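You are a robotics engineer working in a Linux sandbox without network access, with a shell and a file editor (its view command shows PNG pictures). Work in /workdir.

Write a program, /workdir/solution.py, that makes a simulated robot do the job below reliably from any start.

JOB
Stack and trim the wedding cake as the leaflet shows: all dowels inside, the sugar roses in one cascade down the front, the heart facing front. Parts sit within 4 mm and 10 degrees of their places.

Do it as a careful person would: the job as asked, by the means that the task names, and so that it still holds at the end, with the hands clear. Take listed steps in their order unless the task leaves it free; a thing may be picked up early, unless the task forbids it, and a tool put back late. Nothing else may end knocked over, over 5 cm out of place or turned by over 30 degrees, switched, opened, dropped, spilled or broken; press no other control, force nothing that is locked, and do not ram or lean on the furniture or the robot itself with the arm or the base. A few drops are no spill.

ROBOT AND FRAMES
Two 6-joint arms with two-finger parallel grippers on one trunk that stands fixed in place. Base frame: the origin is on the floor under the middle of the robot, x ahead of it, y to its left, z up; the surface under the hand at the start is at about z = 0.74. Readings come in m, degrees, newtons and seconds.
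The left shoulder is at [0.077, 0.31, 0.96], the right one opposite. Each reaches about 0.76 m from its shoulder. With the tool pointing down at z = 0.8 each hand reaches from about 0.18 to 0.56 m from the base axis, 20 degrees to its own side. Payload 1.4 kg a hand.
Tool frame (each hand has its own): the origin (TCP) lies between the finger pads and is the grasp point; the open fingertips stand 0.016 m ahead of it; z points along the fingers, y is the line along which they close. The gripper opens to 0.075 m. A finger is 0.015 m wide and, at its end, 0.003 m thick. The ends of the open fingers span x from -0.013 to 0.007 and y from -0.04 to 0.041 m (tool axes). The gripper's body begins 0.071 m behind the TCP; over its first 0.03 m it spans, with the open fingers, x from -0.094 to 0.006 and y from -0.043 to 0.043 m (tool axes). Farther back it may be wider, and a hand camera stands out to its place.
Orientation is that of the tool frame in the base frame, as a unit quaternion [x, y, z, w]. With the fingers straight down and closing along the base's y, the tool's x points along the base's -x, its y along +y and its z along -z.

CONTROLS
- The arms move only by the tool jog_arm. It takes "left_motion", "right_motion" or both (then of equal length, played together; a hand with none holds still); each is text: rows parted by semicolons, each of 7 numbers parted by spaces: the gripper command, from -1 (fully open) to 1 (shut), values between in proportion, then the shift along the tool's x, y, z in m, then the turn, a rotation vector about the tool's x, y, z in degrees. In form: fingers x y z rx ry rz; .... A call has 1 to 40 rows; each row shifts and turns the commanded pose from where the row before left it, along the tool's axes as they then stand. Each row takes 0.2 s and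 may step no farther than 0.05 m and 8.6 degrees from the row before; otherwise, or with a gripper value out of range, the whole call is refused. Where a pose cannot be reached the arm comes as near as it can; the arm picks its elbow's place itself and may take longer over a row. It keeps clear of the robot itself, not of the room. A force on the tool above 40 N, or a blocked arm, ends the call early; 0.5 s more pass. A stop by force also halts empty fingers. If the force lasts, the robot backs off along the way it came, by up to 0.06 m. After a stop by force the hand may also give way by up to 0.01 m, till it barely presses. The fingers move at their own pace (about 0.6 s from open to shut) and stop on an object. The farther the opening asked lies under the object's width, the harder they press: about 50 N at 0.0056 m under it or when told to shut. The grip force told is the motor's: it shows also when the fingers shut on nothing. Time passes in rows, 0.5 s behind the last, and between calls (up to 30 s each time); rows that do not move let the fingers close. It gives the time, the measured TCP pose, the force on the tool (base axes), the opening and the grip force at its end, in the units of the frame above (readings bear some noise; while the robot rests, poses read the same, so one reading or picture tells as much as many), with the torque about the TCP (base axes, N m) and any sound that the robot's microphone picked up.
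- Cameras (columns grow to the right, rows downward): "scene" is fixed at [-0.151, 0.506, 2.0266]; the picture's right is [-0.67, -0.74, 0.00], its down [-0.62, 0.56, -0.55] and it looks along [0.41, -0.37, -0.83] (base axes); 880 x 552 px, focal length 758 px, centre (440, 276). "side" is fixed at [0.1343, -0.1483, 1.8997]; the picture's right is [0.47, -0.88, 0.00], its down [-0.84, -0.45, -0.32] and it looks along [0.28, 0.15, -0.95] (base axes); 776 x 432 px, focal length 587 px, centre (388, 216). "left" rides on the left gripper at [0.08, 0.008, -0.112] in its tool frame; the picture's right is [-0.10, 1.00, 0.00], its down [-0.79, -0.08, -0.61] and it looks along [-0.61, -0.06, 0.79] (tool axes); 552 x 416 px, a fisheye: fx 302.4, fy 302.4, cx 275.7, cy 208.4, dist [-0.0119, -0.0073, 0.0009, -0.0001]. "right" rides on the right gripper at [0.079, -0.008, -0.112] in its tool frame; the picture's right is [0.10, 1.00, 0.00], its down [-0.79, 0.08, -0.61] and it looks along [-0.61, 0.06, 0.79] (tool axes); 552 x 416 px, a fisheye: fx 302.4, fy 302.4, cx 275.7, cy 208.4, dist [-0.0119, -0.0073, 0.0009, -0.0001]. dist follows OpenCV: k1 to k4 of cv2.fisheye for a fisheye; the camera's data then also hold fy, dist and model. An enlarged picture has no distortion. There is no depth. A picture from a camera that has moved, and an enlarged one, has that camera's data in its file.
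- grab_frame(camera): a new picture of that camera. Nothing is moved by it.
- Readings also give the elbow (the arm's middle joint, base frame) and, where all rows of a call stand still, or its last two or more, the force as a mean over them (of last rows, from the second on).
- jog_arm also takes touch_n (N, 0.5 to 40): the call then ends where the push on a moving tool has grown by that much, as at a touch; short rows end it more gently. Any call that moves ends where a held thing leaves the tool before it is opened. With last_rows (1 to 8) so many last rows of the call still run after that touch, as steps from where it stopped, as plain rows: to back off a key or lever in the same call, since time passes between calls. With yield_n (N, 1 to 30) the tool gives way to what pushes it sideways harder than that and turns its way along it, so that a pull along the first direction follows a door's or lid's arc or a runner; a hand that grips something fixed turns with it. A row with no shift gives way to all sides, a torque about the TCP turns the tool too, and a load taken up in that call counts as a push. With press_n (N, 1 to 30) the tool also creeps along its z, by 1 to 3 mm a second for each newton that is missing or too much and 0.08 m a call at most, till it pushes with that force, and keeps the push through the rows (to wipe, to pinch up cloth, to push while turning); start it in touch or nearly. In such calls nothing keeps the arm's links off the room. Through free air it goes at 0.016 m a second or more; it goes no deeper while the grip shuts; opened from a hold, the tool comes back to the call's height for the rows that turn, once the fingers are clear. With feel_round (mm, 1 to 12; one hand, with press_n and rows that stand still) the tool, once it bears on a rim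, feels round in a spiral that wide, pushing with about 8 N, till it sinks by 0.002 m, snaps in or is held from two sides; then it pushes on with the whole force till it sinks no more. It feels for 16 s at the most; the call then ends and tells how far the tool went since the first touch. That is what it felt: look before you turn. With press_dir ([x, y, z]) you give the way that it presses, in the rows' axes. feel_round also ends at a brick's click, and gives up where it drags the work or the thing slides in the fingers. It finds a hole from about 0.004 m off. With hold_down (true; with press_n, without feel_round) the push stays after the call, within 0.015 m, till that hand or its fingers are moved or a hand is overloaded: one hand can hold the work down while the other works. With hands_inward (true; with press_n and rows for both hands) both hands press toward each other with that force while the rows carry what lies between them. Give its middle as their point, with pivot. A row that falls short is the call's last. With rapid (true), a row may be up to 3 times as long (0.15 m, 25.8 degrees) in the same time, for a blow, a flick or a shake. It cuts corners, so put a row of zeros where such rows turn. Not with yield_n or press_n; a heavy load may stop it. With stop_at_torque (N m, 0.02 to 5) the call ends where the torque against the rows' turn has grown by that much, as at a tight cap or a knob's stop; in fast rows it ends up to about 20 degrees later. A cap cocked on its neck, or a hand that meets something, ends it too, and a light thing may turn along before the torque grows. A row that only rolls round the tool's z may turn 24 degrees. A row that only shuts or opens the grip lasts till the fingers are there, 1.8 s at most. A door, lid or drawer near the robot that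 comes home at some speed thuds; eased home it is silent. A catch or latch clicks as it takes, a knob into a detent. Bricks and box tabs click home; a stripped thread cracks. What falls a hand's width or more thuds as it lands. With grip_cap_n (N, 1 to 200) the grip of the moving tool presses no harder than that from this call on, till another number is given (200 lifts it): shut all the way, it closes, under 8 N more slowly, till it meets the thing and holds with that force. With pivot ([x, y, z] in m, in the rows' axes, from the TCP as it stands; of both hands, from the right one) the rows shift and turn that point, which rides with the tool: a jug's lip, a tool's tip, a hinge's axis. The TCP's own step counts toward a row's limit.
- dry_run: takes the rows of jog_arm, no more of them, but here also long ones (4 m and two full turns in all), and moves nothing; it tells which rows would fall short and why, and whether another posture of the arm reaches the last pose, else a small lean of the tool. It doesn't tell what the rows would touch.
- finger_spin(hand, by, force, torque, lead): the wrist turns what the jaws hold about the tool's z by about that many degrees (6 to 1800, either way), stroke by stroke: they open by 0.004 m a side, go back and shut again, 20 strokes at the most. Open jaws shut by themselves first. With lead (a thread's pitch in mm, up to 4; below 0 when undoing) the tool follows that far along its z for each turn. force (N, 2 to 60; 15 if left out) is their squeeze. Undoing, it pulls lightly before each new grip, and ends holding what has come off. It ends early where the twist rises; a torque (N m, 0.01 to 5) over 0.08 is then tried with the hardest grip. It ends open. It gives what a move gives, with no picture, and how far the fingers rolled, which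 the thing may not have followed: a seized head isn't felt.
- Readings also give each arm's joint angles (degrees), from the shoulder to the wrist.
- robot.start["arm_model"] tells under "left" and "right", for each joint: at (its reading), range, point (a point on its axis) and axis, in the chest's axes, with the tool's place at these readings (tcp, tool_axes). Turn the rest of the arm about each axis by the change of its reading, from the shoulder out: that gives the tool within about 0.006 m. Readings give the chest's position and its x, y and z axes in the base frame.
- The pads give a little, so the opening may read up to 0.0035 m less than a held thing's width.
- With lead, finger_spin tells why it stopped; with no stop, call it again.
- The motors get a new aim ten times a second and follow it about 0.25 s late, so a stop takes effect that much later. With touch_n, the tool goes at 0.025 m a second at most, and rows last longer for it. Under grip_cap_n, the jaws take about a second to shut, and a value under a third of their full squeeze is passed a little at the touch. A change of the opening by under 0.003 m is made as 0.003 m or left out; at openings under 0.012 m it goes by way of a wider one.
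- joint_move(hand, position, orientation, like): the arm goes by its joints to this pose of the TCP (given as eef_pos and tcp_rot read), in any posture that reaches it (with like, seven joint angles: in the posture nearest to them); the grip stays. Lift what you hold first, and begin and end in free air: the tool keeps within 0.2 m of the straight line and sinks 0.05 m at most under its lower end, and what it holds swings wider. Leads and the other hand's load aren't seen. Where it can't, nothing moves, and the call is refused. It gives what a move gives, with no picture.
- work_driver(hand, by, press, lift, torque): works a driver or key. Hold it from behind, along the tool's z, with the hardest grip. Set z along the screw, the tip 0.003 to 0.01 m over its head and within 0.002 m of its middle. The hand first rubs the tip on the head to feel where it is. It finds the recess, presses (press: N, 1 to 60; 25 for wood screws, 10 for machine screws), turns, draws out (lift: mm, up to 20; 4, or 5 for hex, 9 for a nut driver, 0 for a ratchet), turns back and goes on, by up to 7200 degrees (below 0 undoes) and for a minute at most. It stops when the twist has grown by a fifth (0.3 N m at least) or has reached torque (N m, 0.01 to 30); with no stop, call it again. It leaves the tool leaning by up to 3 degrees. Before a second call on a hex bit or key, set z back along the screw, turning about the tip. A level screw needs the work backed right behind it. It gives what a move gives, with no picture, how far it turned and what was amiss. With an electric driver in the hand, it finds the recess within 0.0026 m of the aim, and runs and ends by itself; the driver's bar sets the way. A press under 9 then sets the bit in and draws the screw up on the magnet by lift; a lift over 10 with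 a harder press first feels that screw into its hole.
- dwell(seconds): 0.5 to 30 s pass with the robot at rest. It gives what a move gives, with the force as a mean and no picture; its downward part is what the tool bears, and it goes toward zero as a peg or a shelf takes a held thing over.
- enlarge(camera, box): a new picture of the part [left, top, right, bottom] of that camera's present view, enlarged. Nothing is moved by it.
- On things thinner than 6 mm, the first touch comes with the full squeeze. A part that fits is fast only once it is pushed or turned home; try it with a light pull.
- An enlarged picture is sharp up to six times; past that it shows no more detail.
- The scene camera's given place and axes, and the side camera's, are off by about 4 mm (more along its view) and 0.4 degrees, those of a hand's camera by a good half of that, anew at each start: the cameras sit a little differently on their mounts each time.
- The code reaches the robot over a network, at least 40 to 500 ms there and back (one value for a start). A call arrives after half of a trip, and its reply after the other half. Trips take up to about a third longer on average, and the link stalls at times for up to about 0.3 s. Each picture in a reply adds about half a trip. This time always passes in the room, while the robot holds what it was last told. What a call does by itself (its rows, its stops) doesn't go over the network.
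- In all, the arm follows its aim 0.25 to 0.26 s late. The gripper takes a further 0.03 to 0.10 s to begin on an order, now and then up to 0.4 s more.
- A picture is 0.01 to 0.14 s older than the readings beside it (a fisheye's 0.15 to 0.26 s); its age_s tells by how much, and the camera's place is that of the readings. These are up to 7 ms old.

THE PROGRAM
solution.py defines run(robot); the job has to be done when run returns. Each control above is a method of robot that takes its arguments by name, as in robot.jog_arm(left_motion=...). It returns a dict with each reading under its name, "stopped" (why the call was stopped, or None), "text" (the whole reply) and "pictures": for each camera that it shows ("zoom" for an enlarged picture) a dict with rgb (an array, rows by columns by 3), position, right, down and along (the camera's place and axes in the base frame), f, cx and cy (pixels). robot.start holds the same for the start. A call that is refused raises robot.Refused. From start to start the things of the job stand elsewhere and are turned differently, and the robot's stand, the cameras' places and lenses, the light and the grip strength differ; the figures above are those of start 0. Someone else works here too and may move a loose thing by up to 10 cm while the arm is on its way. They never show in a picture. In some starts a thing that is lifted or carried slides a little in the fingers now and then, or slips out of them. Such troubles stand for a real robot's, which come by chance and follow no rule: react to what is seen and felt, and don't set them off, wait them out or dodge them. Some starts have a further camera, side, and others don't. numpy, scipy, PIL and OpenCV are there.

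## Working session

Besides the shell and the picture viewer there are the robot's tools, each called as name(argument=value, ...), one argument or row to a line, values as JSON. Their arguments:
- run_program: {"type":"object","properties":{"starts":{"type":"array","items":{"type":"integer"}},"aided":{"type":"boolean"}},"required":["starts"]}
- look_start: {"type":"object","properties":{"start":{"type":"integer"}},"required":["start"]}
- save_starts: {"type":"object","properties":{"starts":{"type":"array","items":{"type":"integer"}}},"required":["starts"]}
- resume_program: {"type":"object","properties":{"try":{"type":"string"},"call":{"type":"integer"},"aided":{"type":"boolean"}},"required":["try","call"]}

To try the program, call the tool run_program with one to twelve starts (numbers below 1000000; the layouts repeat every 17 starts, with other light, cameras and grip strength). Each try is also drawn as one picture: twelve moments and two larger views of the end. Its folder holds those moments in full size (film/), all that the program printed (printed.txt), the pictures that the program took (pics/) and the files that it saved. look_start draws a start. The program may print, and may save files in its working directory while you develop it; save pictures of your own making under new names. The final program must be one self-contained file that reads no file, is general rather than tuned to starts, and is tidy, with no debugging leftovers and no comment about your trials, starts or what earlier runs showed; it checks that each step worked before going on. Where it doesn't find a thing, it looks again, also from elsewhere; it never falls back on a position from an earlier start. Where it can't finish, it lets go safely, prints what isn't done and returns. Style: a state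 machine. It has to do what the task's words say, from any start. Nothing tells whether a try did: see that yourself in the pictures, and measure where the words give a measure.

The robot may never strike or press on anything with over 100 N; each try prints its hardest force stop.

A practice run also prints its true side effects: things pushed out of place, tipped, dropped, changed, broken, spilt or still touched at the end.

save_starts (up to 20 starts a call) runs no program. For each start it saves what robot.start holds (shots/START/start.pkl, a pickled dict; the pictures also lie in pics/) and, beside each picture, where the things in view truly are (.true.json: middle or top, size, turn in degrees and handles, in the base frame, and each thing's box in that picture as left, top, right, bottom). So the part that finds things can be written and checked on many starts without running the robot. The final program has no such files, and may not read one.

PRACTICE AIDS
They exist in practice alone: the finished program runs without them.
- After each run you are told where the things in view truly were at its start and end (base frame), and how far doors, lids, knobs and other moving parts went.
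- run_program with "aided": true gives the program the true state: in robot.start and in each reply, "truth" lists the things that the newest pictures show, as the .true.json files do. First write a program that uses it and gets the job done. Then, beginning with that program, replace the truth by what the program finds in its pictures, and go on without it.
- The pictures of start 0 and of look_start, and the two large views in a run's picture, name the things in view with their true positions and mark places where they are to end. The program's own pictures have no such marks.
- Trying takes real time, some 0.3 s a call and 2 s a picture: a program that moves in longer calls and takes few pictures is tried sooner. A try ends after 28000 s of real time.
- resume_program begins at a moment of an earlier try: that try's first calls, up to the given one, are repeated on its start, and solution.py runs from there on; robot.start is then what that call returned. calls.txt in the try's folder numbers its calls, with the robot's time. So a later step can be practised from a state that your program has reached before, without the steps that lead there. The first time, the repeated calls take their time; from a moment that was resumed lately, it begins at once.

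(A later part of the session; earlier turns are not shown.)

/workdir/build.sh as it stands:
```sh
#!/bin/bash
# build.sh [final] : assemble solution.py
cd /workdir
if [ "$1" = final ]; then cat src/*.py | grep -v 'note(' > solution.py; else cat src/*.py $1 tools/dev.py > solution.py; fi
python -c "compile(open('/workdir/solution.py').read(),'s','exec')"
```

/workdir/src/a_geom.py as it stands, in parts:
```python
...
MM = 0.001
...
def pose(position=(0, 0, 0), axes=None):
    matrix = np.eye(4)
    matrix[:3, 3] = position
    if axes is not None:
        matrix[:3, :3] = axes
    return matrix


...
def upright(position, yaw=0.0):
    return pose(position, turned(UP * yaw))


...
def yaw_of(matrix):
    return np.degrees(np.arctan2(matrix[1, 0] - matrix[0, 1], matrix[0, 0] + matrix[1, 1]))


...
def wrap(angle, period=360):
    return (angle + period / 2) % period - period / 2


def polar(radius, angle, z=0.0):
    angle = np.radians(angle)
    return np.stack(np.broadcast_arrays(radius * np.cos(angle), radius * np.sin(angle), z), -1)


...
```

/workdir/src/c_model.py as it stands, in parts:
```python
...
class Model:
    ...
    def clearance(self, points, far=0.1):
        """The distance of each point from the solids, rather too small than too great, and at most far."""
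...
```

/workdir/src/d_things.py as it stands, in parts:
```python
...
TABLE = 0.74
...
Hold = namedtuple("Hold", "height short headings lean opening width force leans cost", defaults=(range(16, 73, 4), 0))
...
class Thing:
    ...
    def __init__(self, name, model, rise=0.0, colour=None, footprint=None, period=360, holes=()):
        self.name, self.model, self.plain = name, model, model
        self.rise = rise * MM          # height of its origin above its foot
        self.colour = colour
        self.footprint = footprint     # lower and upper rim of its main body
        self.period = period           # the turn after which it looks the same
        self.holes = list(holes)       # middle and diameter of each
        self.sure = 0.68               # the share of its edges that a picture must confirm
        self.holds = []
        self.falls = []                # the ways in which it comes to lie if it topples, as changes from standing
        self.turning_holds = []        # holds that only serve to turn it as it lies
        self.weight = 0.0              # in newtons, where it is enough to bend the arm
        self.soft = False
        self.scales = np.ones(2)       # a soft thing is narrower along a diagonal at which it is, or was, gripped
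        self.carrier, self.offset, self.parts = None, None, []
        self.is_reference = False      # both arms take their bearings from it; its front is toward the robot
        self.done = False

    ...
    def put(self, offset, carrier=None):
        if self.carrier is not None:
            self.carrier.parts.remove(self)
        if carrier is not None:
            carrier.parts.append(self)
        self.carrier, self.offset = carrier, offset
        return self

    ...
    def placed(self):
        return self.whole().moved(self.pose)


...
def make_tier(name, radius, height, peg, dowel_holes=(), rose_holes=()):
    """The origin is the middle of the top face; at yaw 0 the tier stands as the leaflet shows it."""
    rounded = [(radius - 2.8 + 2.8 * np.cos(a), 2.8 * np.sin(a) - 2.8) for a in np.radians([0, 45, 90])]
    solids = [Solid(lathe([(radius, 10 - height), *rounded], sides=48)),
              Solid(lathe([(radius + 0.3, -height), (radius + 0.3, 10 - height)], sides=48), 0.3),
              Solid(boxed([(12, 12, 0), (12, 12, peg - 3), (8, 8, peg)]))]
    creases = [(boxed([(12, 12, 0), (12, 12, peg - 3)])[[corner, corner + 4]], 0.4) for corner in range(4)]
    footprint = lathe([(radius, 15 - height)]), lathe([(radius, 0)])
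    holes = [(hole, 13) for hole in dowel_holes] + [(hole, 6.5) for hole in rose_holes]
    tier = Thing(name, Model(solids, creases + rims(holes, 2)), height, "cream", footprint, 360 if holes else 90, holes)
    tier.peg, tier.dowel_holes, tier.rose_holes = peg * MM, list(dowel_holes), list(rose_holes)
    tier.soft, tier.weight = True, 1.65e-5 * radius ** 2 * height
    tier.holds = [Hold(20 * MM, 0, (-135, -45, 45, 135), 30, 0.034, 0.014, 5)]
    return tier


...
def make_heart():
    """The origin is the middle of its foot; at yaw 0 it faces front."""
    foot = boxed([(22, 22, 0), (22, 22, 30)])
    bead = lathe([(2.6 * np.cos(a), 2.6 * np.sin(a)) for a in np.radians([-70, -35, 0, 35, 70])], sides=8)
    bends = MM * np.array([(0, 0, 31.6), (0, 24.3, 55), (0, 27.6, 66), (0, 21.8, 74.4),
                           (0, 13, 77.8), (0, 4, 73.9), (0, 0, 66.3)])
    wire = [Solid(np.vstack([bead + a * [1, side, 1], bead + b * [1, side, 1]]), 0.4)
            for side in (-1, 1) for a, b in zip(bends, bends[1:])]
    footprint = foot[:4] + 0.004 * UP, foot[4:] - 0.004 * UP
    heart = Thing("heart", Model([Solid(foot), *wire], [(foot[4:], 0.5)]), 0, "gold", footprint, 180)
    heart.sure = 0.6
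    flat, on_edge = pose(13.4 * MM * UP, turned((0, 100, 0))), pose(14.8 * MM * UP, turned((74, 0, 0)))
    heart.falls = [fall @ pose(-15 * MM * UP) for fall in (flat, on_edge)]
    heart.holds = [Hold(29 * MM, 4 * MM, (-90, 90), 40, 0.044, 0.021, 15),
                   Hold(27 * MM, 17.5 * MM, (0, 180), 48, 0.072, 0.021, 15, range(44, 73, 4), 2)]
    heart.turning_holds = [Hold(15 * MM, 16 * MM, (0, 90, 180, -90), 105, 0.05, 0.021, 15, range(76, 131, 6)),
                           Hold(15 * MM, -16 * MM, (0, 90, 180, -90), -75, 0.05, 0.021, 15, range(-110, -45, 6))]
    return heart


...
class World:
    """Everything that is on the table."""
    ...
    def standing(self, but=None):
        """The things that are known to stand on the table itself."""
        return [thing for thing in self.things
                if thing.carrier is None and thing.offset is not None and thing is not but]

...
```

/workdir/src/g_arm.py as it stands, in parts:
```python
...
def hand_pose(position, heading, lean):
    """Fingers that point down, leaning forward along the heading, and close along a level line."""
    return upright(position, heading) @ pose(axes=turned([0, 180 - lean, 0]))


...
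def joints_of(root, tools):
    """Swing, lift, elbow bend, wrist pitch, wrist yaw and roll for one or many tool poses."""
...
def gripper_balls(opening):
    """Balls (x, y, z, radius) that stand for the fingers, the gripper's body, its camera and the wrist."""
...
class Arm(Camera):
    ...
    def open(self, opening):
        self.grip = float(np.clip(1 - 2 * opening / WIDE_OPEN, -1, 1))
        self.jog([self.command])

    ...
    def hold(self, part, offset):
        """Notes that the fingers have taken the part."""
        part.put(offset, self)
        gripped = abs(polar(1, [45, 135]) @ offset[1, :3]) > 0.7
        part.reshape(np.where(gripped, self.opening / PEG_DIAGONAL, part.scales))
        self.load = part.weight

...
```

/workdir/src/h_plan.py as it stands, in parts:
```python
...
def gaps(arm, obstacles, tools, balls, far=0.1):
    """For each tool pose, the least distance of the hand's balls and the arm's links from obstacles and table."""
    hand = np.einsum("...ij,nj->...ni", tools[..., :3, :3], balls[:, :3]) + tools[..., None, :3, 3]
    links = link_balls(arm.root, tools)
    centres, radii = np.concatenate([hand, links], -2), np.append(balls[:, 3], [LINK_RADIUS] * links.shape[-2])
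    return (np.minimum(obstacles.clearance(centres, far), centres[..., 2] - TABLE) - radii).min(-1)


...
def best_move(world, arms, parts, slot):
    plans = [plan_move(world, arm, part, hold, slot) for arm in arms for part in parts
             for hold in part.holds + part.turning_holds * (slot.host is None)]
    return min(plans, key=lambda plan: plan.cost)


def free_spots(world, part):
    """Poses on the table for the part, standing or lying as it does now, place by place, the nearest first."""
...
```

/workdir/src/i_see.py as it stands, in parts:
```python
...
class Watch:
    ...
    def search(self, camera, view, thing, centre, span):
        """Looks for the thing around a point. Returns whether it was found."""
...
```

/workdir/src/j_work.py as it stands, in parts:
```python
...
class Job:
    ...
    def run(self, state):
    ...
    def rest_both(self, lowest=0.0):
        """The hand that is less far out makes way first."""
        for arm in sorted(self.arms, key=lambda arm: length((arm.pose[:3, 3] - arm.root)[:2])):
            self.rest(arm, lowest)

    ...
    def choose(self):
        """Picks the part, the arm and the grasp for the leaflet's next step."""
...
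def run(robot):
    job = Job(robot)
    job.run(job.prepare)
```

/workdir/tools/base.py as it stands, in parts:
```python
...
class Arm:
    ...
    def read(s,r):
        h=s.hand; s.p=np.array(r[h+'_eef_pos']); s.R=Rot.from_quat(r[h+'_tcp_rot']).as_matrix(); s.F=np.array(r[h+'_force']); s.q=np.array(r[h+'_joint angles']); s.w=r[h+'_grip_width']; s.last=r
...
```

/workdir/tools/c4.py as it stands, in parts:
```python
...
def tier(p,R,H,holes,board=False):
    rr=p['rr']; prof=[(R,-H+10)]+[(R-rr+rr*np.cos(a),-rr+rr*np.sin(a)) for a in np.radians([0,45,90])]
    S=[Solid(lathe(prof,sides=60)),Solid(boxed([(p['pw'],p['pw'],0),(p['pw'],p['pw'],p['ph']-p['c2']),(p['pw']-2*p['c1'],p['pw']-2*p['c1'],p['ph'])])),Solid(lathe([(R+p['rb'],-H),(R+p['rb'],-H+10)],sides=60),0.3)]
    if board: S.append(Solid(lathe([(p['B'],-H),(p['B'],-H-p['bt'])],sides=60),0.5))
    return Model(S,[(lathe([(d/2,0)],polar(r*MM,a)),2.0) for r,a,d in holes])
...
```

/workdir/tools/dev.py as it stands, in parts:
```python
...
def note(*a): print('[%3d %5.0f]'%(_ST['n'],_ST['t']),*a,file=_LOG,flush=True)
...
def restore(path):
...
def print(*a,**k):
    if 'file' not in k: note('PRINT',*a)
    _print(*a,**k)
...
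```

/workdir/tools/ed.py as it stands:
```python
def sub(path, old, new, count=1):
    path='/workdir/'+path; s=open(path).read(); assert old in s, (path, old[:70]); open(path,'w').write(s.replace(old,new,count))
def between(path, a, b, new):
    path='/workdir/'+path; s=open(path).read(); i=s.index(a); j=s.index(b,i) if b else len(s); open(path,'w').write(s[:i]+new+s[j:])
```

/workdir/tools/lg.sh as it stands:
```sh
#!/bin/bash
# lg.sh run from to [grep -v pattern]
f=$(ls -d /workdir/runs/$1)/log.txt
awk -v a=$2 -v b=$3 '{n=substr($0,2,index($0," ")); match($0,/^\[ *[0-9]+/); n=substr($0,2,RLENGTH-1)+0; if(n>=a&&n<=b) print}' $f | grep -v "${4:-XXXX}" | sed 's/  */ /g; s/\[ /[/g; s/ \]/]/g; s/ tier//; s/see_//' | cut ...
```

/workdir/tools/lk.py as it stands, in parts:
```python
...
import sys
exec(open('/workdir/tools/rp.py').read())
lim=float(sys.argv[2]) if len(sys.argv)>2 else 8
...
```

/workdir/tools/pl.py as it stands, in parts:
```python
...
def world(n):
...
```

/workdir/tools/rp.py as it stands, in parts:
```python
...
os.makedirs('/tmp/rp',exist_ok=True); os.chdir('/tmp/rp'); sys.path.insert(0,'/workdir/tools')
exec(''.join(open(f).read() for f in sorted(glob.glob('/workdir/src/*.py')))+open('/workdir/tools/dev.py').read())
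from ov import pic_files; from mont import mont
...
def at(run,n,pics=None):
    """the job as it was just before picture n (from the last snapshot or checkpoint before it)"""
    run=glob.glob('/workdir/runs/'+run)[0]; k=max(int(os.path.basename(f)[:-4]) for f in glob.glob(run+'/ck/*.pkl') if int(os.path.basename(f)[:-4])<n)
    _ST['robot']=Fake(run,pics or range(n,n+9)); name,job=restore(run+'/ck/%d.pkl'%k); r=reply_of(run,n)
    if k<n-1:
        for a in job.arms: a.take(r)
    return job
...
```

View /workdir/my/m1.png

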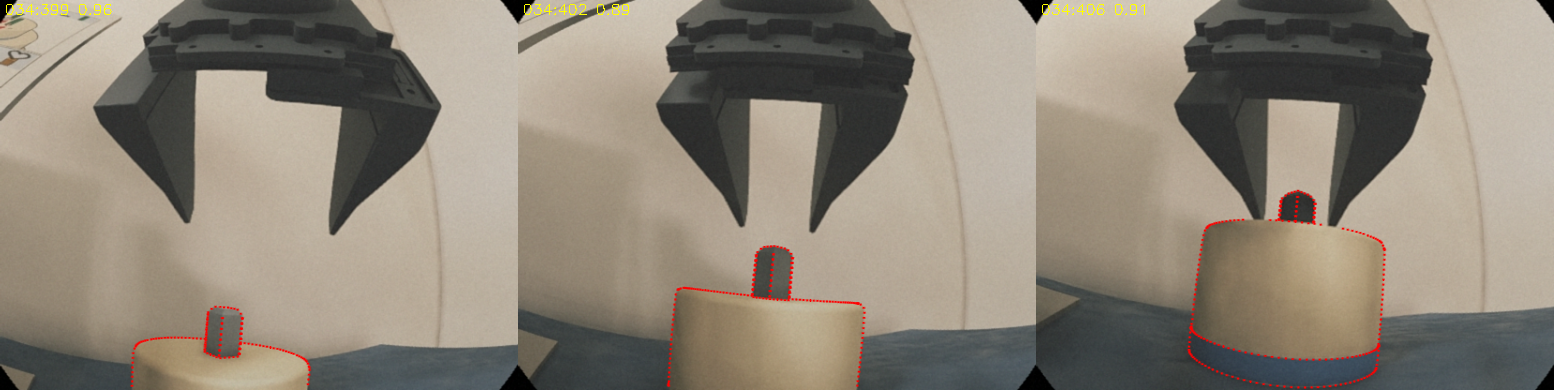

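```bash
cd /workdir && ls runs/056_start1034/film; python - <<'E'
import json
for n in (14,):
    for f in __import__('glob').glob('/workdir/shots/%d/*scene*.true.json'%n)+__import__('glob').glob('/workdir/shots/%d/pics/*scene*.true.json'%n): print(f)
E
grep -E "search|locate.*flower" runs/056_start1034/log.txt | head -12 | cut -c1-150
```

```text
00_0s.png
01_43s.png
02_77s.png
03_133s.png
04_192s.png
05_307s.png
06_427s.png
07_526s.png
08_573s.png
09_716s.png
10_842s.png
11_986s.png
/workdir/shots/14/pics/000_scene.true.json
[  4     0] search scene large tier (array([447.3, -49.6, 850. ]), 0) q 0.98
[  5     0] search scene medium tier (array([349., 265., 802.]), 97) q 0.96
[  6     0] search scene small tier (array([ 763.7, -304.6,  796. ]), 100) q 0.98
[  7     0] search scene dowel rack (array([557.7, 241.9, 768. ]), -7) q 0.94
[  8     0] search scene flower block (array([ 528.7, -286.8,  768. ]), 1) q 0.75
[ 11     0] search scene heart None q 0.37
[ 13     0] search side heart (array([ 421.9, -314.2,  740. ]), 35) q 0.40
[379   490] search scene small tier (array([ 763.7, -304.8,  796. ]), 100) q 0.98
[382   499] search scene small tier (array([ 763.7, -304.8,  796. ]), 100) q 0.98
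[385   508] search scene small tier (array([ 763.8, -304.5,  796. ]), 10) q 0.98
[388   517] search scene small tier (array([ 763.8, -304.5,  796. ]), 10) q 0.98
[391   526] search scene small tier (array([ 763.7, -304.8,  796. ]), 100) q 0.98
```

```bash
cd /workdir && cat > tools/mh2.py <<'E'
import sys
exec(open('/workdir/tools/rp.py').read())
np.set_printoptions(precision=0)
job=at(sys.argv[1],int(sys.argv[2])); W=job.world; part=getattr(W,sys.argv[3]); hold=part.holds[0]
if part.offset is None: part.put(upright([0.7637,-0.3046,0.796],100))
arm=job.arms[1]; leans=np.arange(56,84,2); print('leans        ',leans*1.0)
heading=[h for h in hold.headings if abs(wrap(h+yaw_of(part.pose)+35))<20][0]
for short,height,dh in ((0,20,0),(8,20,0),(8,23,0),(0,20,8),(8,20,8)):
    T=np.array([part.pose@hand_pose(polar(-short*MM,heading+dh,height*MM),heading+dh,l) for l in leans]); j=joints_of(arm.root,T)
    print(short,height,dh,'bend',j[:,2])
    B=gripper_balls(hold.opening); c=np.einsum("...ij,nj->...ni",T[:,:3,:3],B[:,:3])+T[:,None,:3,3]
    for t in W.standing(part):
        g=(t.placed().clearance(c)-B[:,3])
        if g.min()<0.012: print('     %12s'%t.name,g.min(-1)*1000,B[g.argmin(-1)[5]]*1000)
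    print('            table',(c[...,2]-TABLE-B[:,3]).min(-1)*1000)
E
python tools/mh2.py 056_start1034 375 small; python - <<'E'
import glob,json
for f in sorted(glob.glob('/workdir/runs/056_start1034/pics/*.png'))[395//2:405]: pass
import subprocess
print(subprocess.run('ls /workdir/runs/056_start1034/pics | grep -E "scene|side" | grep png | tr "\\n" " "',shell=True,capture_output=True,text=True).stdout[:900])
E
```

```text
leans         [56. 58. 60. 62. 64. 66. 68. 70. 72. 74. 76. 78. 80. 82.]
0 20 0 bend [ 0.  0.  0.  0.  0.  7. 16. 21. 25. 28. 31. 33. 34. 35.]
          leaflet [17. 14. 11.  9.  6.  3. -0.  1.  1.  2.  3.  4.  5.  7.] [  82.    0. -114.   28.]
            table [ 44.  39.  34.  29.  24.  19.  15.  10.   5.   1.  -4.  -9. -13. -17.]
8 20 0 bend [ 0.  0.  0.  0. 11. 18. 24. 27. 31. 33. 35. 37. 38. 39.]
          leaflet [16. 17. 17. 14. 11.  8.  5.  2. -1. -2. -1. -0.  1.  2.] [  82.    0. -114.   28.]
            table [ 44.  39.  34.  29.  24.  19.  15.  10.   5.   1.  -4.  -9. -13. -17.]
8 23 0 bend [ 0.  0.  0.  0. 10. 18. 24. 27. 31. 33. 35. 37. 38. 39.]
          leaflet [17. 19. 19. 16. 13. 10.  7.  3.  0. -2. -1. -0.  1.  2.] [  82.    0. -114.   28.]
            table [ 47.  42.  37.  32.  27.  22.  18.  13.   8.   4.  -1.  -6. -10. -14.]
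0 20 8 bend [ 0.  0.  0. 16. 22. 27. 31. 34. 37. 39. 41. 42. 43. 44.]
            table [ 44.  39.  34.  29.  24.  19.  15.  10.   5.   1.  -4.  -9. -13. -17.]
8 20 8 bend [ 0.  6. 18. 24. 29. 33. 36. 39. 41. 43. 45. 46. 47. 48.]
            table [ 44.  39.  34.  29.  24.  19.  15.  10.   5.   1.  -4.  -9. -13. -17.]
000_scene.png 000_side.png 003_scene.png 014_side.png 020_scene.png 420_scene.png 423_scene.png 426_scene.png 429_scene.png 432_scene.png 435_scene.png 438_scene.png 
```

View /workdir/runs/056_start1034/film/08_573s.png

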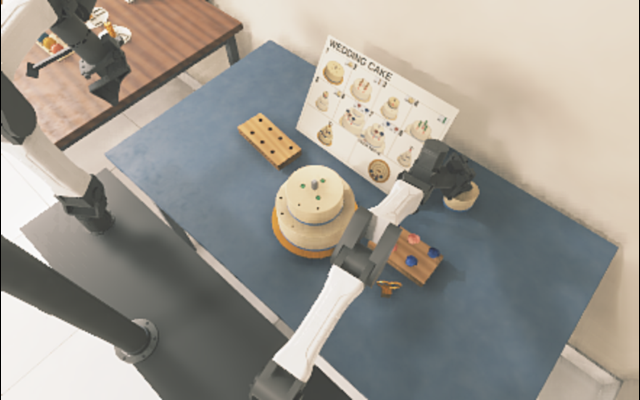

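```bash
cd /workdir && cat tools/mv.py; python tools/mv.py 2>&1 | tail -40 | cut -c1-160; sed -E 's/ w[0-9]+ g-?[0-9]+ l[0-9]+ @[0-9]+,[0-9]+//g' my/pl_after.txt | python -c "
import sys,re
for l in sys.stdin:
    p=l.strip().split(' |'); print(p[0].split()[0],[x for x in p[1:] if float(re.search(r'[lr](\d+\.\d|inf)',x)[1])>3.4 or '(' in x])"
```

```text
import sys,re,glob,numpy as np
for run in sorted(sum((glob.glob('/workdir/runs/'+a) for a in sys.argv[1:]),[])):
    pos={}; held=set()
    for l in open(run+'/log.txt'):
        m=re.match(r'\[ *(\d+) +(\d+)\] *(.*)',l)
        if not m: continue
        n,t,s=m.groups()
        m=re.match(r'search \w+ (.*?) \(array\(\[(.*?)\]\), (-?\d+)',s) or re.match(r'locate \w+ (.*?) q .* at \[(.*?)\] (\S+)',s)
        if m:
            name,p,y=m.group(1),np.array([float(x) for x in m.group(2).replace(',',' ').split()]),float(m.group(3))
            if name in pos and np.linalg.norm(p-pos[name][0])>22 and name not in held: print(run[-12:],n,name,pos[name][0][:2],'->',p[:2],pos[name][1],y)
            pos[name]=p,y; held.discard(name)
        if s.startswith('plan'): cur=' '.join(s.split()[1:3]).replace(' True','').replace(' False','')
        if s.startswith('close'): held.add(cur)
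0 ['(inf [-6. -7.]) l0.6 45>-75/28']
1 ['(5 [0. 0.]) r1.1 -78>-0/36']
2 ['h r3.9 -11>90/36 29s']
3 ['(inf [0. 0.]) l0.7 -64>45/28']
4 ['h r3.9 -16>90/36 31s']
5 []
6 ['b r5.1 -6>-40/40', 'h r4.4 -122>90/36 31s']
7 ['(4 [0. 0.]) l0.4 -39>45/28', 'b l5.1 -51>-60/52']
8 ['h r4.0 -54>90/36 30s']
9 ['(inf [0. 0.]) l1.1 -81>45/24', 'b r5.1 5>-40/40', 'h r4.5 -83>0/44 39s']
10 []
11 ['(inf [-2. -8.]) l1.3 72>-75/24']
12 ['(inf [-6.  2.]) l1.0 52>-75/28']
13 ['(5 [0. 0.]) l1.0 44>-75/24', 'b r5.1 -10>-40/40']
14 ['(18 [-43.  45.]) r10.0 -35>60/68', 'b r5.1 11>-40/40']
15 []
16 ['(inf [0. 0.]) l0.7 64>-45/28', '(13 [-19.  23.]) r1.0 6>-0/44']
```

```bash
cd /workdir && python tools/mv.py '044*' '045*' '050*' '056*' 2>&1 | grep -v leaflet | cut -c1-130; for r in runs/056*; do python - $r <<'E'
import sys,re
r=sys.argv[1]; L=[(re.sub(r'.*plan ','',l).split('[')[0].strip()) for l in open(r+'/log.txt') if '] plan' in l]
print(r[-4:],int(r[-4:])%17,[x for x in L if float(x.split()[-1])>4])
E
done
```

```text
044_start219 172 medium tier [370.3 227. ] -> [354.  325.7] -19.0 -17.0
044_start544 284 medium tier [341.8 140.5] -> [407.  128.9] 42.9 43.0
045_start217 206 medium tier [268.8 158.2] -> [337.6 199.9] 59.0 53.0
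50_start1025 398 small tier [ 309.7 -432.6] -> [ 273.9 -489.4] 6.0 8.0
50_start1025 636 heart [ 380.5 -327.9] -> [ 375.5 -354.4] 148.0 148.0
50_start1027 393 small tier [ 385.3 -183.7] -> [ 377.8 -160.1] -14.0 -14.5
56_start1036 341 small tier [ 310.1 -421.6] -> [ 369.2 -447.5] 39.0 43.0
56_start1042 577 heart [ 381.1 -339.4] -> [ 369.8 -358.7] 148.0 147.0
1033 13 []
1034 14 ['small tier False right 13.7', 'blue rose True right 4.9']
1035 15 []
1036 16 []
1037 0 []
1038 1 []
1039 2 []
1040 3 []
1041 4 []
1042 5 []
1043 6 ['blue rose True right 5.0', 'heart True right 4.5']
1044 7 ['blue rose True left 4.2']
```

```bash
cd /workdir && python - <<'E'
import sys,glob; sys.path.insert(0,'tools')
from ed import *
for f in glob.glob('src/*.py')+['tools/mf.py']:
    s=open(f).read(); open(f,'w').write(s.replace('turning_holds','stop_holds'))
sub('src/d_things.py','''        self.stop_holds = []        # holds that only serve to turn it as it lies
''','''        self.stop_holds = []           # holds that only serve to bring it to a better pose on the table
''')
sub('src/d_things.py','''    tier.holds = [Hold(20 * MM, 0, (-135, -45, 45, 135), 30, 0.034, 0.014, 5)]
''','''    corners = np.array([-135, -45, 45, 135])    # a grip on the peg's flat sides would crush the tier
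    tier.holds = [Hold(20 * MM, 0, corners, 30, 0.034, 0.014, 5)]
    tier.stop_holds = [Hold(20 * MM, 6 * MM, corners + askew, 30, 0.034, 0.014, 5, cost=2) for askew in (-10, 10)]
''')
sub('src/d_things.py','''                           Hold(15 * MM, -16 * MM''','''                        Hold(15 * MM, -16 * MM''')
E
cat > x/e14.py <<'E'
def experiment(job,R):
    """moves the small tier about with askew grips"""
    W=job.world; part=W.small; slot=job.todo[0]
    plain=part.holds[0]
    for k,askew in enumerate((None,18,-18,None)):
        if askew is not None:
            part.holds=[]; part.stop_holds=[plain._replace(headings=plain.headings+askew,short=0.006)]
            plan=min((best_move(W,job.arms,[part],s) for s in next(free_spots(W,part))),key=lambda p:p.cost)
            job.arm,job.part,job.hold,job.slot,job.grasp,job.spin=plan[1:]; note('plan forced',askew,plan.arm.name,plan.cost); s=job.approach
        else:
            part.holds=[plain]; part.stop_holds=World().small.stop_holds; s=job.choose()
        while s.__name__!='choose': s=s()
        if job.todo[0] is not slot: break
    job.rest_both()
E
echo /workdir/runs/056_start1034/ck/375.pkl > resume.txt; ls runs/056_start1034/ck | sort -n | tr '\n' ' ' | grep -o "36.*38[0-9]"; python - <<'E'
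exec(open('/workdir/tools/rp.py').read())
import glob
for n in (372,373,374,375):
    f='/workdir/runs/056_start1034/ck/%d.pkl'%n
    if os.path.exists(f): name,job=restore(f); print(n,name,job.world.small.offset is not None,job.world.setbacks,len(job.todo))
E
W=150 tools/lg.sh 056_start1034 370 376 "register|SEEK" | cut -c1-100
```

```text
36.pkl 38.pkl 39.pkl 42.pkl 44.pkl 45.pkl 48.pkl 50.pkl 51.pkl 54.pkl 56.pkl 57.pkl 60.pkl 62.pkl 63.pkl 66.pkl 69.pkl 72.pkl 74.pkl 75.pkl 78.pkl 80.pkl 81.pkl 84.pkl 86.pkl 87.pkl 89.pkl 90.pkl 92.pkl 94.pkl 95.pkl 96.pkl 105.pkl 106.pkl 110.pkl 111.pkl 114.pkl 116.pkl 117.pkl 119.pkl 120.pkl 122.pkl 123.pkl 125.pkl 127.pkl 128.pkl 129.pkl 138.pkl 139.pkl 143.pkl 144.pkl 147.pkl 149.pkl 150.pkl 153.pkl 156.pkl 159.pkl 162.pkl 165.pkl 167.pkl 168.pkl 171.pkl 173.pkl 174.pkl 177.pkl 179.pkl 180.pkl 182.pkl 183.pkl 185.pkl 187.pkl 188.pkl 189.pkl 198.pkl 199.pkl 203.pkl 204.pkl 207.pkl 209.pkl 210.pkl 213.pkl 215.pkl 216.pkl 218.pkl 219.pkl 221.pkl 223.pkl 224.pkl 225.pkl 245.pkl 246.pkl 250.pkl 251.pkl 254.pkl 256.pkl 257.pkl 259.pkl 260.pkl 262.pkl 265.pkl 267.pkl 268.pkl 269.pkl 278.pkl 279.pkl 283.pkl 284.pkl 287.pkl 289.pkl 290.pkl 293.pkl 296.pkl 298.pkl 299.pkl 301.pkl 302.pkl 304.pkl 306.pkl 307.pkl 308.pkl 317.pkl 318.pkl 322.pkl 323.pkl 326.pkl 328.pkl 329.pkl 331.pkl 332.pkl 334.pkl 335.pkl 337.pkl 339.pkl 340.pkl 341.pkl 350.pkl 351.pkl 355.pkl 356.pkl 359.pkl 361.pkl 362.pkl 365.pkl 367.pkl 368.pkl 370.pkl 371.pkl 373.pkl 375.pkl 376.pkl 379.pkl 380.pkl 382.pkl 383.pkl 385.pkl 386.pkl 388.pkl 389
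373 check True 0 8
375 recover False 1 7
[370 465] SEEK [9.1 9. 5.8 8.9] [9.1 9. 5.9 8.3]
[370 465] together q [90 89 58 88] sq [100. 100.] off [-0.5 -0.4 47.3] lean 40.1 H [-0.1 -0.1 0.2]
[370 465] miss [0.3 0.1 -6.4] tilt 1.3 yaw 0.6
[370 465] ===== seat
[371 468] go left 1 [430.9 -24.1 933.3] [-60. 41.] err [0.2 0.4 0.5] 0.2 w 10.9 F [0.3 -0.3 2.3]
[371 468] ===== release
[373 472] go left 1 [416.2 2.3 985.4] [-60. 41.] err [-1. 0. 2.1] 0.2 w 29.8
[373 472] ===== check
[374 472] heights [6.2 1.7 0. 0.6 0.5 1.2 0.2 1. 0.9] best 0.62 at 0.8 yaw 0.0 right
[375 476] go right 1 [270. -440. 1040.] [25. 15.] err [0.3 -0. -0.4] 0.4 w 75.0
[375 476] ===== choose
[375 476] PRINT In step 'choose': no arm can bring the small on the medium tier.
[375 476] ===== recover
[376 485] ===== survey
```

```bash
cd /workdir && sed -i 's/    plain=part.holds\[0\]/    plain=part.holds[0]; W.setbacks=0; job.survey()/' x/e14.py && ./build.sh x/e14.py && sed -n '/def make_heart/,/return heart/p' src/d_things.py
```

```text
def make_heart():
    """The origin is the middle of its foot; at yaw 0 it faces front."""
    foot = boxed([(22, 22, 0), (22, 22, 30)])
    bead = lathe([(2.6 * np.cos(a), 2.6 * np.sin(a)) for a in np.radians([-70, -35, 0, 35, 70])], sides=8)
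    bends = MM * np.array([(0, 0, 31.6), (0, 24.3, 55), (0, 27.6, 66), (0, 21.8, 74.4),
                           (0, 13, 77.8), (0, 4, 73.9), (0, 0, 66.3)])
    wire = [Solid(np.vstack([bead + a * [1, side, 1], bead + b * [1, side, 1]]), 0.4)
            for side in (-1, 1) for a, b in zip(bends, bends[1:])]
    footprint = foot[:4] + 0.004 * UP, foot[4:] - 0.004 * UP
    heart = Thing("heart", Model([Solid(foot), *wire], [(foot[4:], 0.5)]), 0, "gold", footprint, 180)
    heart.sure = 0.6
    flat, on_edge = pose(13.4 * MM * UP, turned((0, 100, 0))), pose(14.8 * MM * UP, turned((74, 0, 0)))
    heart.falls = [fall @ pose(-15 * MM * UP) for fall in (flat, on_edge)]
    heart.holds = [Hold(29 * MM, 4 * MM, (-90, 90), 40, 0.044, 0.021, 15),
                   Hold(27 * MM, 17.5 * MM, (0, 180), 48, 0.072, 0.021, 15, range(44, 73, 4), 2)]
    heart.stop_holds = [Hold(15 * MM, 16 * MM, (0, 90, 180, -90), 105, 0.05, 0.021, 15, range(76, 131, 6)),
                        Hold(15 * MM, -16 * MM, (0, 90, 180, -90), -75, 0.05, 0.021, 15, range(-110, -45, 6))]
    return heart
```

resume_program(
  try="056_start1034",
  call=375,
)

```text
start 1034: the program crashed; ended at 653 s after 118 calls; force stops 0; side effects: tier top broken; tier top is still touched; picture: runs/057_start1034/film.png
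truly, at the start (base frame, m): long dowel middle [0.598, 0.313, 0.786], turned -97.0 degrees; long dowel middle [0.592, 0.263, 0.786], turned -97.0 degrees; long dowel middle [0.585, 0.213, 0.786], turned -97.0 degrees; long dowel middle [0.579, 0.164, 0.786], turned -97.0 degrees; medium cake tier middle [0.352, 0.265, 0.786], turned 6.0 degrees; short dowel middle [0.545, 0.294, 0.777], turned -97.0 degrees; short dowel middle [0.539, 0.245, 0.777], turned -97.0 degrees; short dowel middle [0.532, 0.195, 0.777], turned -97.0 degrees; small cake tier middle [0.764, -0.307, 0.78], turned -170.0 degrees; blue sugar rose middle [0.557, -0.225, 0.775], turned -89.0 degrees; pink sugar rose middle [0.558, -0.285, 0.775], turned -89.0 degrees; blue sugar rose middle [0.559, -0.345, 0.775], turned -89.0 degrees; pink sugar rose middle [0.503, -0.256, 0.775], turned -89.0 degrees; blue sugar rose middle [0.504, -0.316, 0.775], turned -89.0 degrees; heart topper middle [0.414, -0.312, 0.78], turned 125.0 degrees; sugar flower block middle [0.531, -0.285, 0.754], turned -89.0 degrees
truly, at the end (base frame, m): long dowel middle [0.483, -0.083, 0.812], turned -162.0 degrees; long dowel middle [0.482, -0.017, 0.812], turned -131.0 degrees; long dowel middle [0.417, -0.018, 0.812], turned -133.0 degrees; long dowel middle [0.417, -0.082, 0.812], turned -130.0 degrees; medium cake tier middle [0.45, -0.05, 0.896], turned -91.0 degrees; short dowel middle [0.435, -0.025, 0.883], turned -164.0 degrees; short dowel middle [0.478, -0.05, 0.883], turned -121.0 degrees; short dowel middle [0.435, -0.074, 0.883], turned -90.0 degrees; small cake tier middle [0.452, -0.046, 0.982], turned -135.0 degrees; blue sugar rose middle [0.557, -0.225, 0.775], turned -89.0 degrees; pink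 sugar rose middle [0.558, -0.285, 0.775], turned -89.0 degrees; blue sugar rose middle [0.559, -0.345, 0.775], turned -89.0 degrees; pink sugar rose middle [0.503, -0.256, 0.775], turned -89.0 degrees; blue sugar rose middle [0.504, -0.316, 0.775], turned -89.0 degrees; heart topper middle [0.414, -0.312, 0.78], turned 125.0 degrees; large cake tier middle [0.45, -0.05, 0.81], turned -90.0 degrees
Traceback (most recent call last):
  File "solution.py", line 1946, in run
    if 'experiment' in globals(): experiment(job,R)
                                  ~~~~~~~~~~^^^^^^^
  File "solution.py", line 1824, in experiment
    while s.__name__!='choose': s=s()
                                  ~^^
  File "solution.py", line 1904, in g
    return f(job,*a)
  File "solution.py", line 1705, in align
    miss = self.miss()
  File "solution.py", line 1571, in miss
    self.watch.see_together(self.arm, self.other(self.arm), part, slot, rough)
    ~~~~~~~~~~~~~~~~~~~~~~~^^^^^^^^^^^^^^^^^^^^^^^^^^^^^^^^^^^^^^^^^^^^^^^^^^^
  File "solution.py", line 1913, in g
    return f(*a,**k)
  File "solution.py", line 1871, in g
    try: r=f(*a,**k)
           ~^^^^^^^^
  File "solution.py", line 1398, in see_together
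    raise Trouble(f"the {part.name} is not seen over the cake")
<run_path>.Trouble: the small tier is not seen over the cake
```

```bash
cd /workdir && W=150 tools/lg.sh 057_start1034 375 500 "register|SEEK|  go|=====|post" | cut -c1-135
```

```text
[375 0] ===== survey
[376 482] go left 6 [270. 440. 1040.] [-25. 15.] err [-0.3 0.8 -0.5] 0.7 w 29.8
[378 482] search scene small (array([763.3, -304.8, 796.]), 100) q 0.98
[378 482] ===== choose
[378 482] plan small False right 8.3 [-25.2 64.] 90
[378 482] ===== approach
[379 502] go right 6 [717.9 -302.3 865.] [-25.2 64.] err [2.2 -0.3 8.] 0.9 w 75.0
[380 502] locate right small q 0.94 [-0.2 0.1 0.] [-0.1 0.1 10.4] at [763.2 -315.1 796.] 100.6 corr [-0.9 -6. -3.6] [-0.2 1.2 -0.8]
[380 502] ===== grip
[382 506] go right 1 [757.7 -312.6 841.] [-24.4 64.] err [-0.3 3.3 2.8] 0.5 w 33.5
[383 506] register right small q 0.98 [-0.1 0.9 0.5] [0.1 0.1 0.1]
[384 508] go right 1 [757.7 -312.6 823.] [-24.4 64.] err [1.7 1.9 6.4] 0.8 w 33.5
[385 508] register right small q 0.93 [0.1 0. 0.] [-0. 0.1 -0.]
[385 508] grasp miss [-12.3 2.3 -5.3]
[386 510] go right 1 [757.7 -312.6 816.] [-24.4 64.] err [0.8 0.8 -0.1] 0.3 w 33.5
[387 510] register right small q 0.94 [0.3 -0.1 -0.1] [0.1 0.1 -0.]
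[387 510] grasp miss [0.1 1. 0.1]
[388 512] close right w 16.1 3.2
[390 515] close right w 14.3 3.4
[392 518] close right w 13.9 4.1
[394 520] close right w 13.9 4.4
[396 523] close right w 13.3 6.8
[397 524] close right w 13.3 7.1
[398 526] go right 1 [758.9 -312.7 826.3] [-24. 64.2] err [-1.4 -0.5 -9.1] 0.9 w 13.3 F [-1.6 0.7 -4.9]
[398 526] ===== set_down
[399 534] go right 6 [326. -207.2 834.3] [-34.6 64.2] err [-2.4 -0.9 -3.8] 1.0 w 13.0
[400 536] go right 1 [326. -207.2 815.3] [-34.6 64.2] err [-1.2 -0.7 -1.5] 0.7 w 13.0 F [-0.8 0.5 0.1]
[400 536] ===== release
[403 542] go right 1 [326.9 -208.2 876.6] [-34.7 65.] err [0.3 -0.4 0.2] 0.4 w 34.4
[403 542] ===== check
[404 542] locate right small q 0.92 [1.8 -1.1 -1.] [-0.6 -0.4 9.8] at [327.2 -208.6 796.] -1.0 corr [-1.9 -6.3 -1.6] [-0. -0.2 -0.8]
[404 542] plan forced 18 right 0.2737934146553075
[404 542] ===== approach
[405 548] go right 6 [310.3 -228. 865.] [62. 28.] err [-1.7 -0. -0.5] 1.2 w 34.4
[406 548] locate right small q 0.95 [0.3 -0.6 1.5] [-1.4 1.2 4.4] at [329.6 -213.6 796.] -2.7 corr [-2.7 -8.4 -1.7] [0.2 1.8 -0.9]
[406 548] ===== grip
[408 551] go right 1 [326.6 -218.8 841.] [60.3 28.] err [-0.6 -1.6 -0.7] 0.5 w 34.4
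[409 551] register right small q 0.94 [0.2 0.1 0.] [-0.2 0.1 0.]
[410 553] go right 1 [326.6 -218.8 823.] [60.3 28.] err [0.5 -0.5 1.] 0.2 w 34.4
[411 553] register right small q 0.94 [0.1 -0.2 -0.2] [-0.2 0.2 -0.]
[411 553] grasp miss [-3.7 -0.5 -7.3]
[412 555] go right 1 [326.6 -218.8 816.] [60.3 28.] err [0.7 -1.8 -0.5] 0.7 w 34.4
[413 555] register right small q 0.93 [-0.2 0.1 0.1] [-0. -0. 0.]
[413 555] grasp miss [1.4 -1.7 -0.]
[414 556] go right 1 [326.6 -218.8 816.] [60.3 28.] err [-1.1 -0.4 -0.7] 0.3 w 34.4
[415 556] register right small q 0.93 [0. 0.3 -0.2] [0. -0. 0.]
[415 556] grasp miss [1.2 0.6 -0.1]
[416 559] close right w 14.3 10.8
[418 561] close right w 13.9 2.7
[420 564] close right w 13.9 4.3
[422 567] close right w 13.6 5.4
[423 568] close right w 13.6 4.4
[424 570] go right 1 [326.4 -218.5 828.1] [60.8 27.8] err [-1.5 -0.5 -1.2] 0.8 w 13.3 F [0.8 0. -5.1]
[424 570] ===== set_down
[425 573] go right 3 [322.4 -211.7 828.1] [33.5 27.8] err [-1.6 -1.2 -0.9] 0.5 w 13.6
[426 574] go right 1 [322.4 -211.7 817.1] [33.5 27.8] err [0.3 -0.2 0.5] 0.3 w 13.3 F [0. -0.3 1.]
[426 574] ===== release
[429 580] go right 1 [298.4 -228.2 869.5] [33.8 27.9] err [0.9 -0.7 0.3] 0.5 w 34.4
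[429 580] ===== check
[430 580] locate right small q 0.94 [-0.3 -0.6 0.6] [0.3 0.7 5.9] at [327.6 -209.6 796.] 59.6 corr [-2.3 -8.8 -4.3] [0.4 0.7 -0.9]
[430 580] plan forced -18 right 0.2662161038499944
[430 580] ===== approach
[431 584] go right 6 [321.6 -209.3 865.] [-3.4 24.] err [-1.4 -0.1 -2.4] 0.4 w 34.4
[432 584] locate right small q 0.96 [-0.9 0.1 1.2] [-0.2 0.9 -0.6] at [326.3 -208.9 796.] 59.5 corr [-2.7 -9.2 -3.] [0.6 1. -1.]
[432 584] ===== grip
[434 587] go right 1 [320.4 -208.5 841.] [-3.5 24.] err [1.6 2.3 3.1] 0.7 w 34.4
[435 587] register right small q 0.95 [-0.4 0.3 -0.6] [0. 0.2 0.]
[436 589] go right 1 [320.4 -208.5 823.] [-3.5 24.] err [1.1 0.7 0.8] 0.2 w 34.4
[437 589] register right small q 0.96 [0.3 -0.4 -0.1] [-0.2 -0. 0.1]
[437 589] grasp miss [-3.9 1. -6.9]
[438 591] go right 1 [320.4 -208.5 816.] [-3.5 24.] err [-0.3 -0.8 -0.4] 0.3 w 34.4
[439 591] register right small q 0.96 [0.1 -0.1 -0.2] [0. -0. 0.]
[439 591] grasp miss [0.4 -0.7 0.]
[440 593] close right w 14.6 1.4
[442 596] close right w 13.0 5.7
[443 596] close right w 13.0 5.7
[444 598] go right 1 [320.4 -208.9 827.8] [-3.3 24.2] err [-1.7 -0.9 -1.5] 0.7 w 12.7 F [1.2 0.1 -4.1]
[444 598] ===== set_down
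[445 600] go right 3 [321.7 -210.9 827.8] [12.2 24.2] err [-0.7 -1.4 -0.6] 0.3 w 12.7
[446 602] go right 1 [321.7 -210.9 816.8] [12.2 24.2] err [-1. 0.4 -0.3] 0.4 w 12.7 F [-0.1 -1. 1.2]
[446 602] ===== release
[449 607] go right 1 [294.1 -215.3 868.9] [12.6 24.7] err [0.5 0.7 -0.6] 0.2 w 33.8
[449 607] ===== check
[450 607] locate right small q 0.89 [0.6 0.2 -1.2] [0.3 -1. 4.6] at [323.6 -209.6 796.] 65.3 corr [-3.3 -9.2 -4.2] [0.6 1.4 -0.9]
[450 607] ===== choose
[450 607] plan small True right 0.4 [20.3 32.] 90
[450 607] ===== approach
[451 610] go right 1 [309.4 -223.8 865.] [20.3 32.] err [1.2 -0.1 1.5] 0.4 w 33.8
[452 610] locate right small q 0.89 [0.9 0.5 -1.3] [0.6 -0.9 8.] at [324.1 -210.6 796.] 58.0 corr [-3.4 -9.1 -4.9] [0.5 1.4 -0.8]
[452 610] ===== grip
[454 613] go right 1 [324.1 -210.6 841.] [13. 32.] err [-1.3 0.6 -1.4] 0.3 w 33.8
[455 613] register right small q 0.77 [-0.4 0.8 -0.2] [-0.4 0.4 -0.1]
[456 615] go right 1 [324.1 -210.6 823.] [13. 32.] err [-0.7 0.1 -0.5] 0.3 w 33.8
[457 615] register right small q 0.72 [0.1 0.2 -0.6] [-0.1 0.4 -0.1]
[457 615] grasp miss [-2.9 0. -6.5]
[458 616] go right 1 [324.1 -210.6 816.] [13. 32.] err [-0.4 0.2 0.3] 0.5 w 33.8
[459 616] register right small q 0.73 [0.3 -0. -0.1] [-0.1 0.6 -0.1]
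[459 616] grasp miss [0.6 0.4 -0.8]
[460 619] close right w 15.2 3.0
[462 621] close right w 12.4 6.6
[463 622] close right w 12.4 6.5
[464 624] go right 1 [322.5 -211.2 844.7] [13.2 32.6] err [-1.9 -1. -1.3] 0.7 w 12.1 F [0.2 0.1 -5.1]
[464 624] ===== carry
[465 631] go right 6 [446.1 -50.8 1041.7] [45.5 32.6] err [-0.9 -2.8 -5.4] 1.5 w 12.1
[466 631] locate right large q 0.90 [2.1 -4.9 -0.5] [0.8 -1.1 0.2] at [447.3 -49.6 850.] 0.3 corr [-2.5 -3. -3.5] [-0. 1.2 -0.5]
[467 632] post [0. 0.2 0.2 0.3] [-40. 45.]
[469 637] go left 1 [314. 49.5 1044.6] [-40. 45.] err [-0.9 -2.1 1.] 0.2 w 74.4
[470 637] locate left large q 0.96 [5.9 0.9 2.] [-0.4 -0.5 1.3] at [447.3 -49.6 850.] 0.3 corr [-4.9 1. -0.9] [1.2 0.4 4.4]
[472 637] SEEK [6. 8.8 8. 6.7] [8.2 8.9 7.6 7.3]
[472 637] together q [82 88 76 72] sq [77.7 98.4] off [-3.6 3.3 20.8] lean 31.8 H [0.1 -0.2 0.1]
[472 637] miss [1.2 5.5 17.5] tilt 1.8 yaw -0.9
[473 640] go right 1 [444. -53.2 1030.8] [45.7 31.8] err [-0.7 1.5 2.] 0.1 w 12.1
[475 640] together q [86 93 84 87] sq [78.4 99.] off [-4. 3.8 21.] lean 32.0 H [0.1 0.1 -0.4]
[475 640] miss [-0.5 1.8 13.7] tilt 0.1 yaw -0.8
[475 640] ===== align
[476 642] go right 1 [443.6 -53.6 1023.1] [45.3 31.9] err [-1.5 0.8 0.2] 0.1 w 12.1
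[478 642] together q [92 96 83 82] sq [78.5 99.2] off [-4.1 3.8 21.1] lean 32.0 H [-0.1 -0.1 0.1]
[478 642] miss [-1.6 0.4 4.2] tilt 0.2 yaw -1.2
[479 644] go right 1 [443.5 -53.4 1023.1] [45.4 31.8] err [-2.2 -1. -2.5] 0.5 w 12.1
[481 644] together q [91 94 81 84] sq [78.5 99.2] off [-4.1 3.8 21.1] lean 32.0 H [0. -0. 0.1]
[481 644] miss [-2.5 -1.2 2.3] tilt 0.6 yaw -1.2
[482 646] go right 1 [444. -53.2 1023.2] [45.6 31.4] err [0.4 -0.4 1.9] 0.2 w 12.1
[484 646] together q [91 96 83 84] sq [78.5 99.2] off [-4.2 3.9 21.1] lean 32.1 H [0.1 -0.1 -0.1]
[484 646] miss [0.8 -0.1 6.2] tilt 0.4 yaw -1.3
[484 646] ===== enter
[485 648] go right 1 [443.7 -53.3 1015.1] [45.6 31.7] err [1.8 2. 4.1] 1.0 w 12.1 F [-0.4 -1.5 -1.3]
[487 648] together q [92 94 78 82] sq [79.3 99.1] off [-4.3 4. 20.8] lean 34.1 H [-0.1 -0. 0.2]
[487 648] miss [1.4 0.3 -0.5] tilt 1.6 yaw -0.7
[488 650] go right 1 [444.2 -52. 1026.9] [45.9 32.6] err [-1.2 0.2 -1.2] 0.3 w 12.1 F [-4.4 -2.6 -4.1]
[490 650] together q [93 97 77 82] sq [79.5 99.3] off [-4.3 4. 20.7] lean 34.2 H [0. -0.1 -0.1]
[490 650] miss [-1.2 0.1 7.1] tilt 1.6 yaw -0.5
[490 650] ===== align
[491 653] go right 1 [444.3 -52. 1022.8] [46.1 32.6] err [1.9 0.7 1.5] 0.8 w 8.1
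[493 653] SEEK [8.7 9.5 1.6 3.4] [9. 9.5 1.5 3.4]
[493 653] SEEK [8.7 9.5 1.6 3.4] [9. 9.6 2.4 4.]
[493 653] together TROUBLE the small is not seen over the cake [9. 9.6 2.4 4.]
[493 653] cpu 22
```

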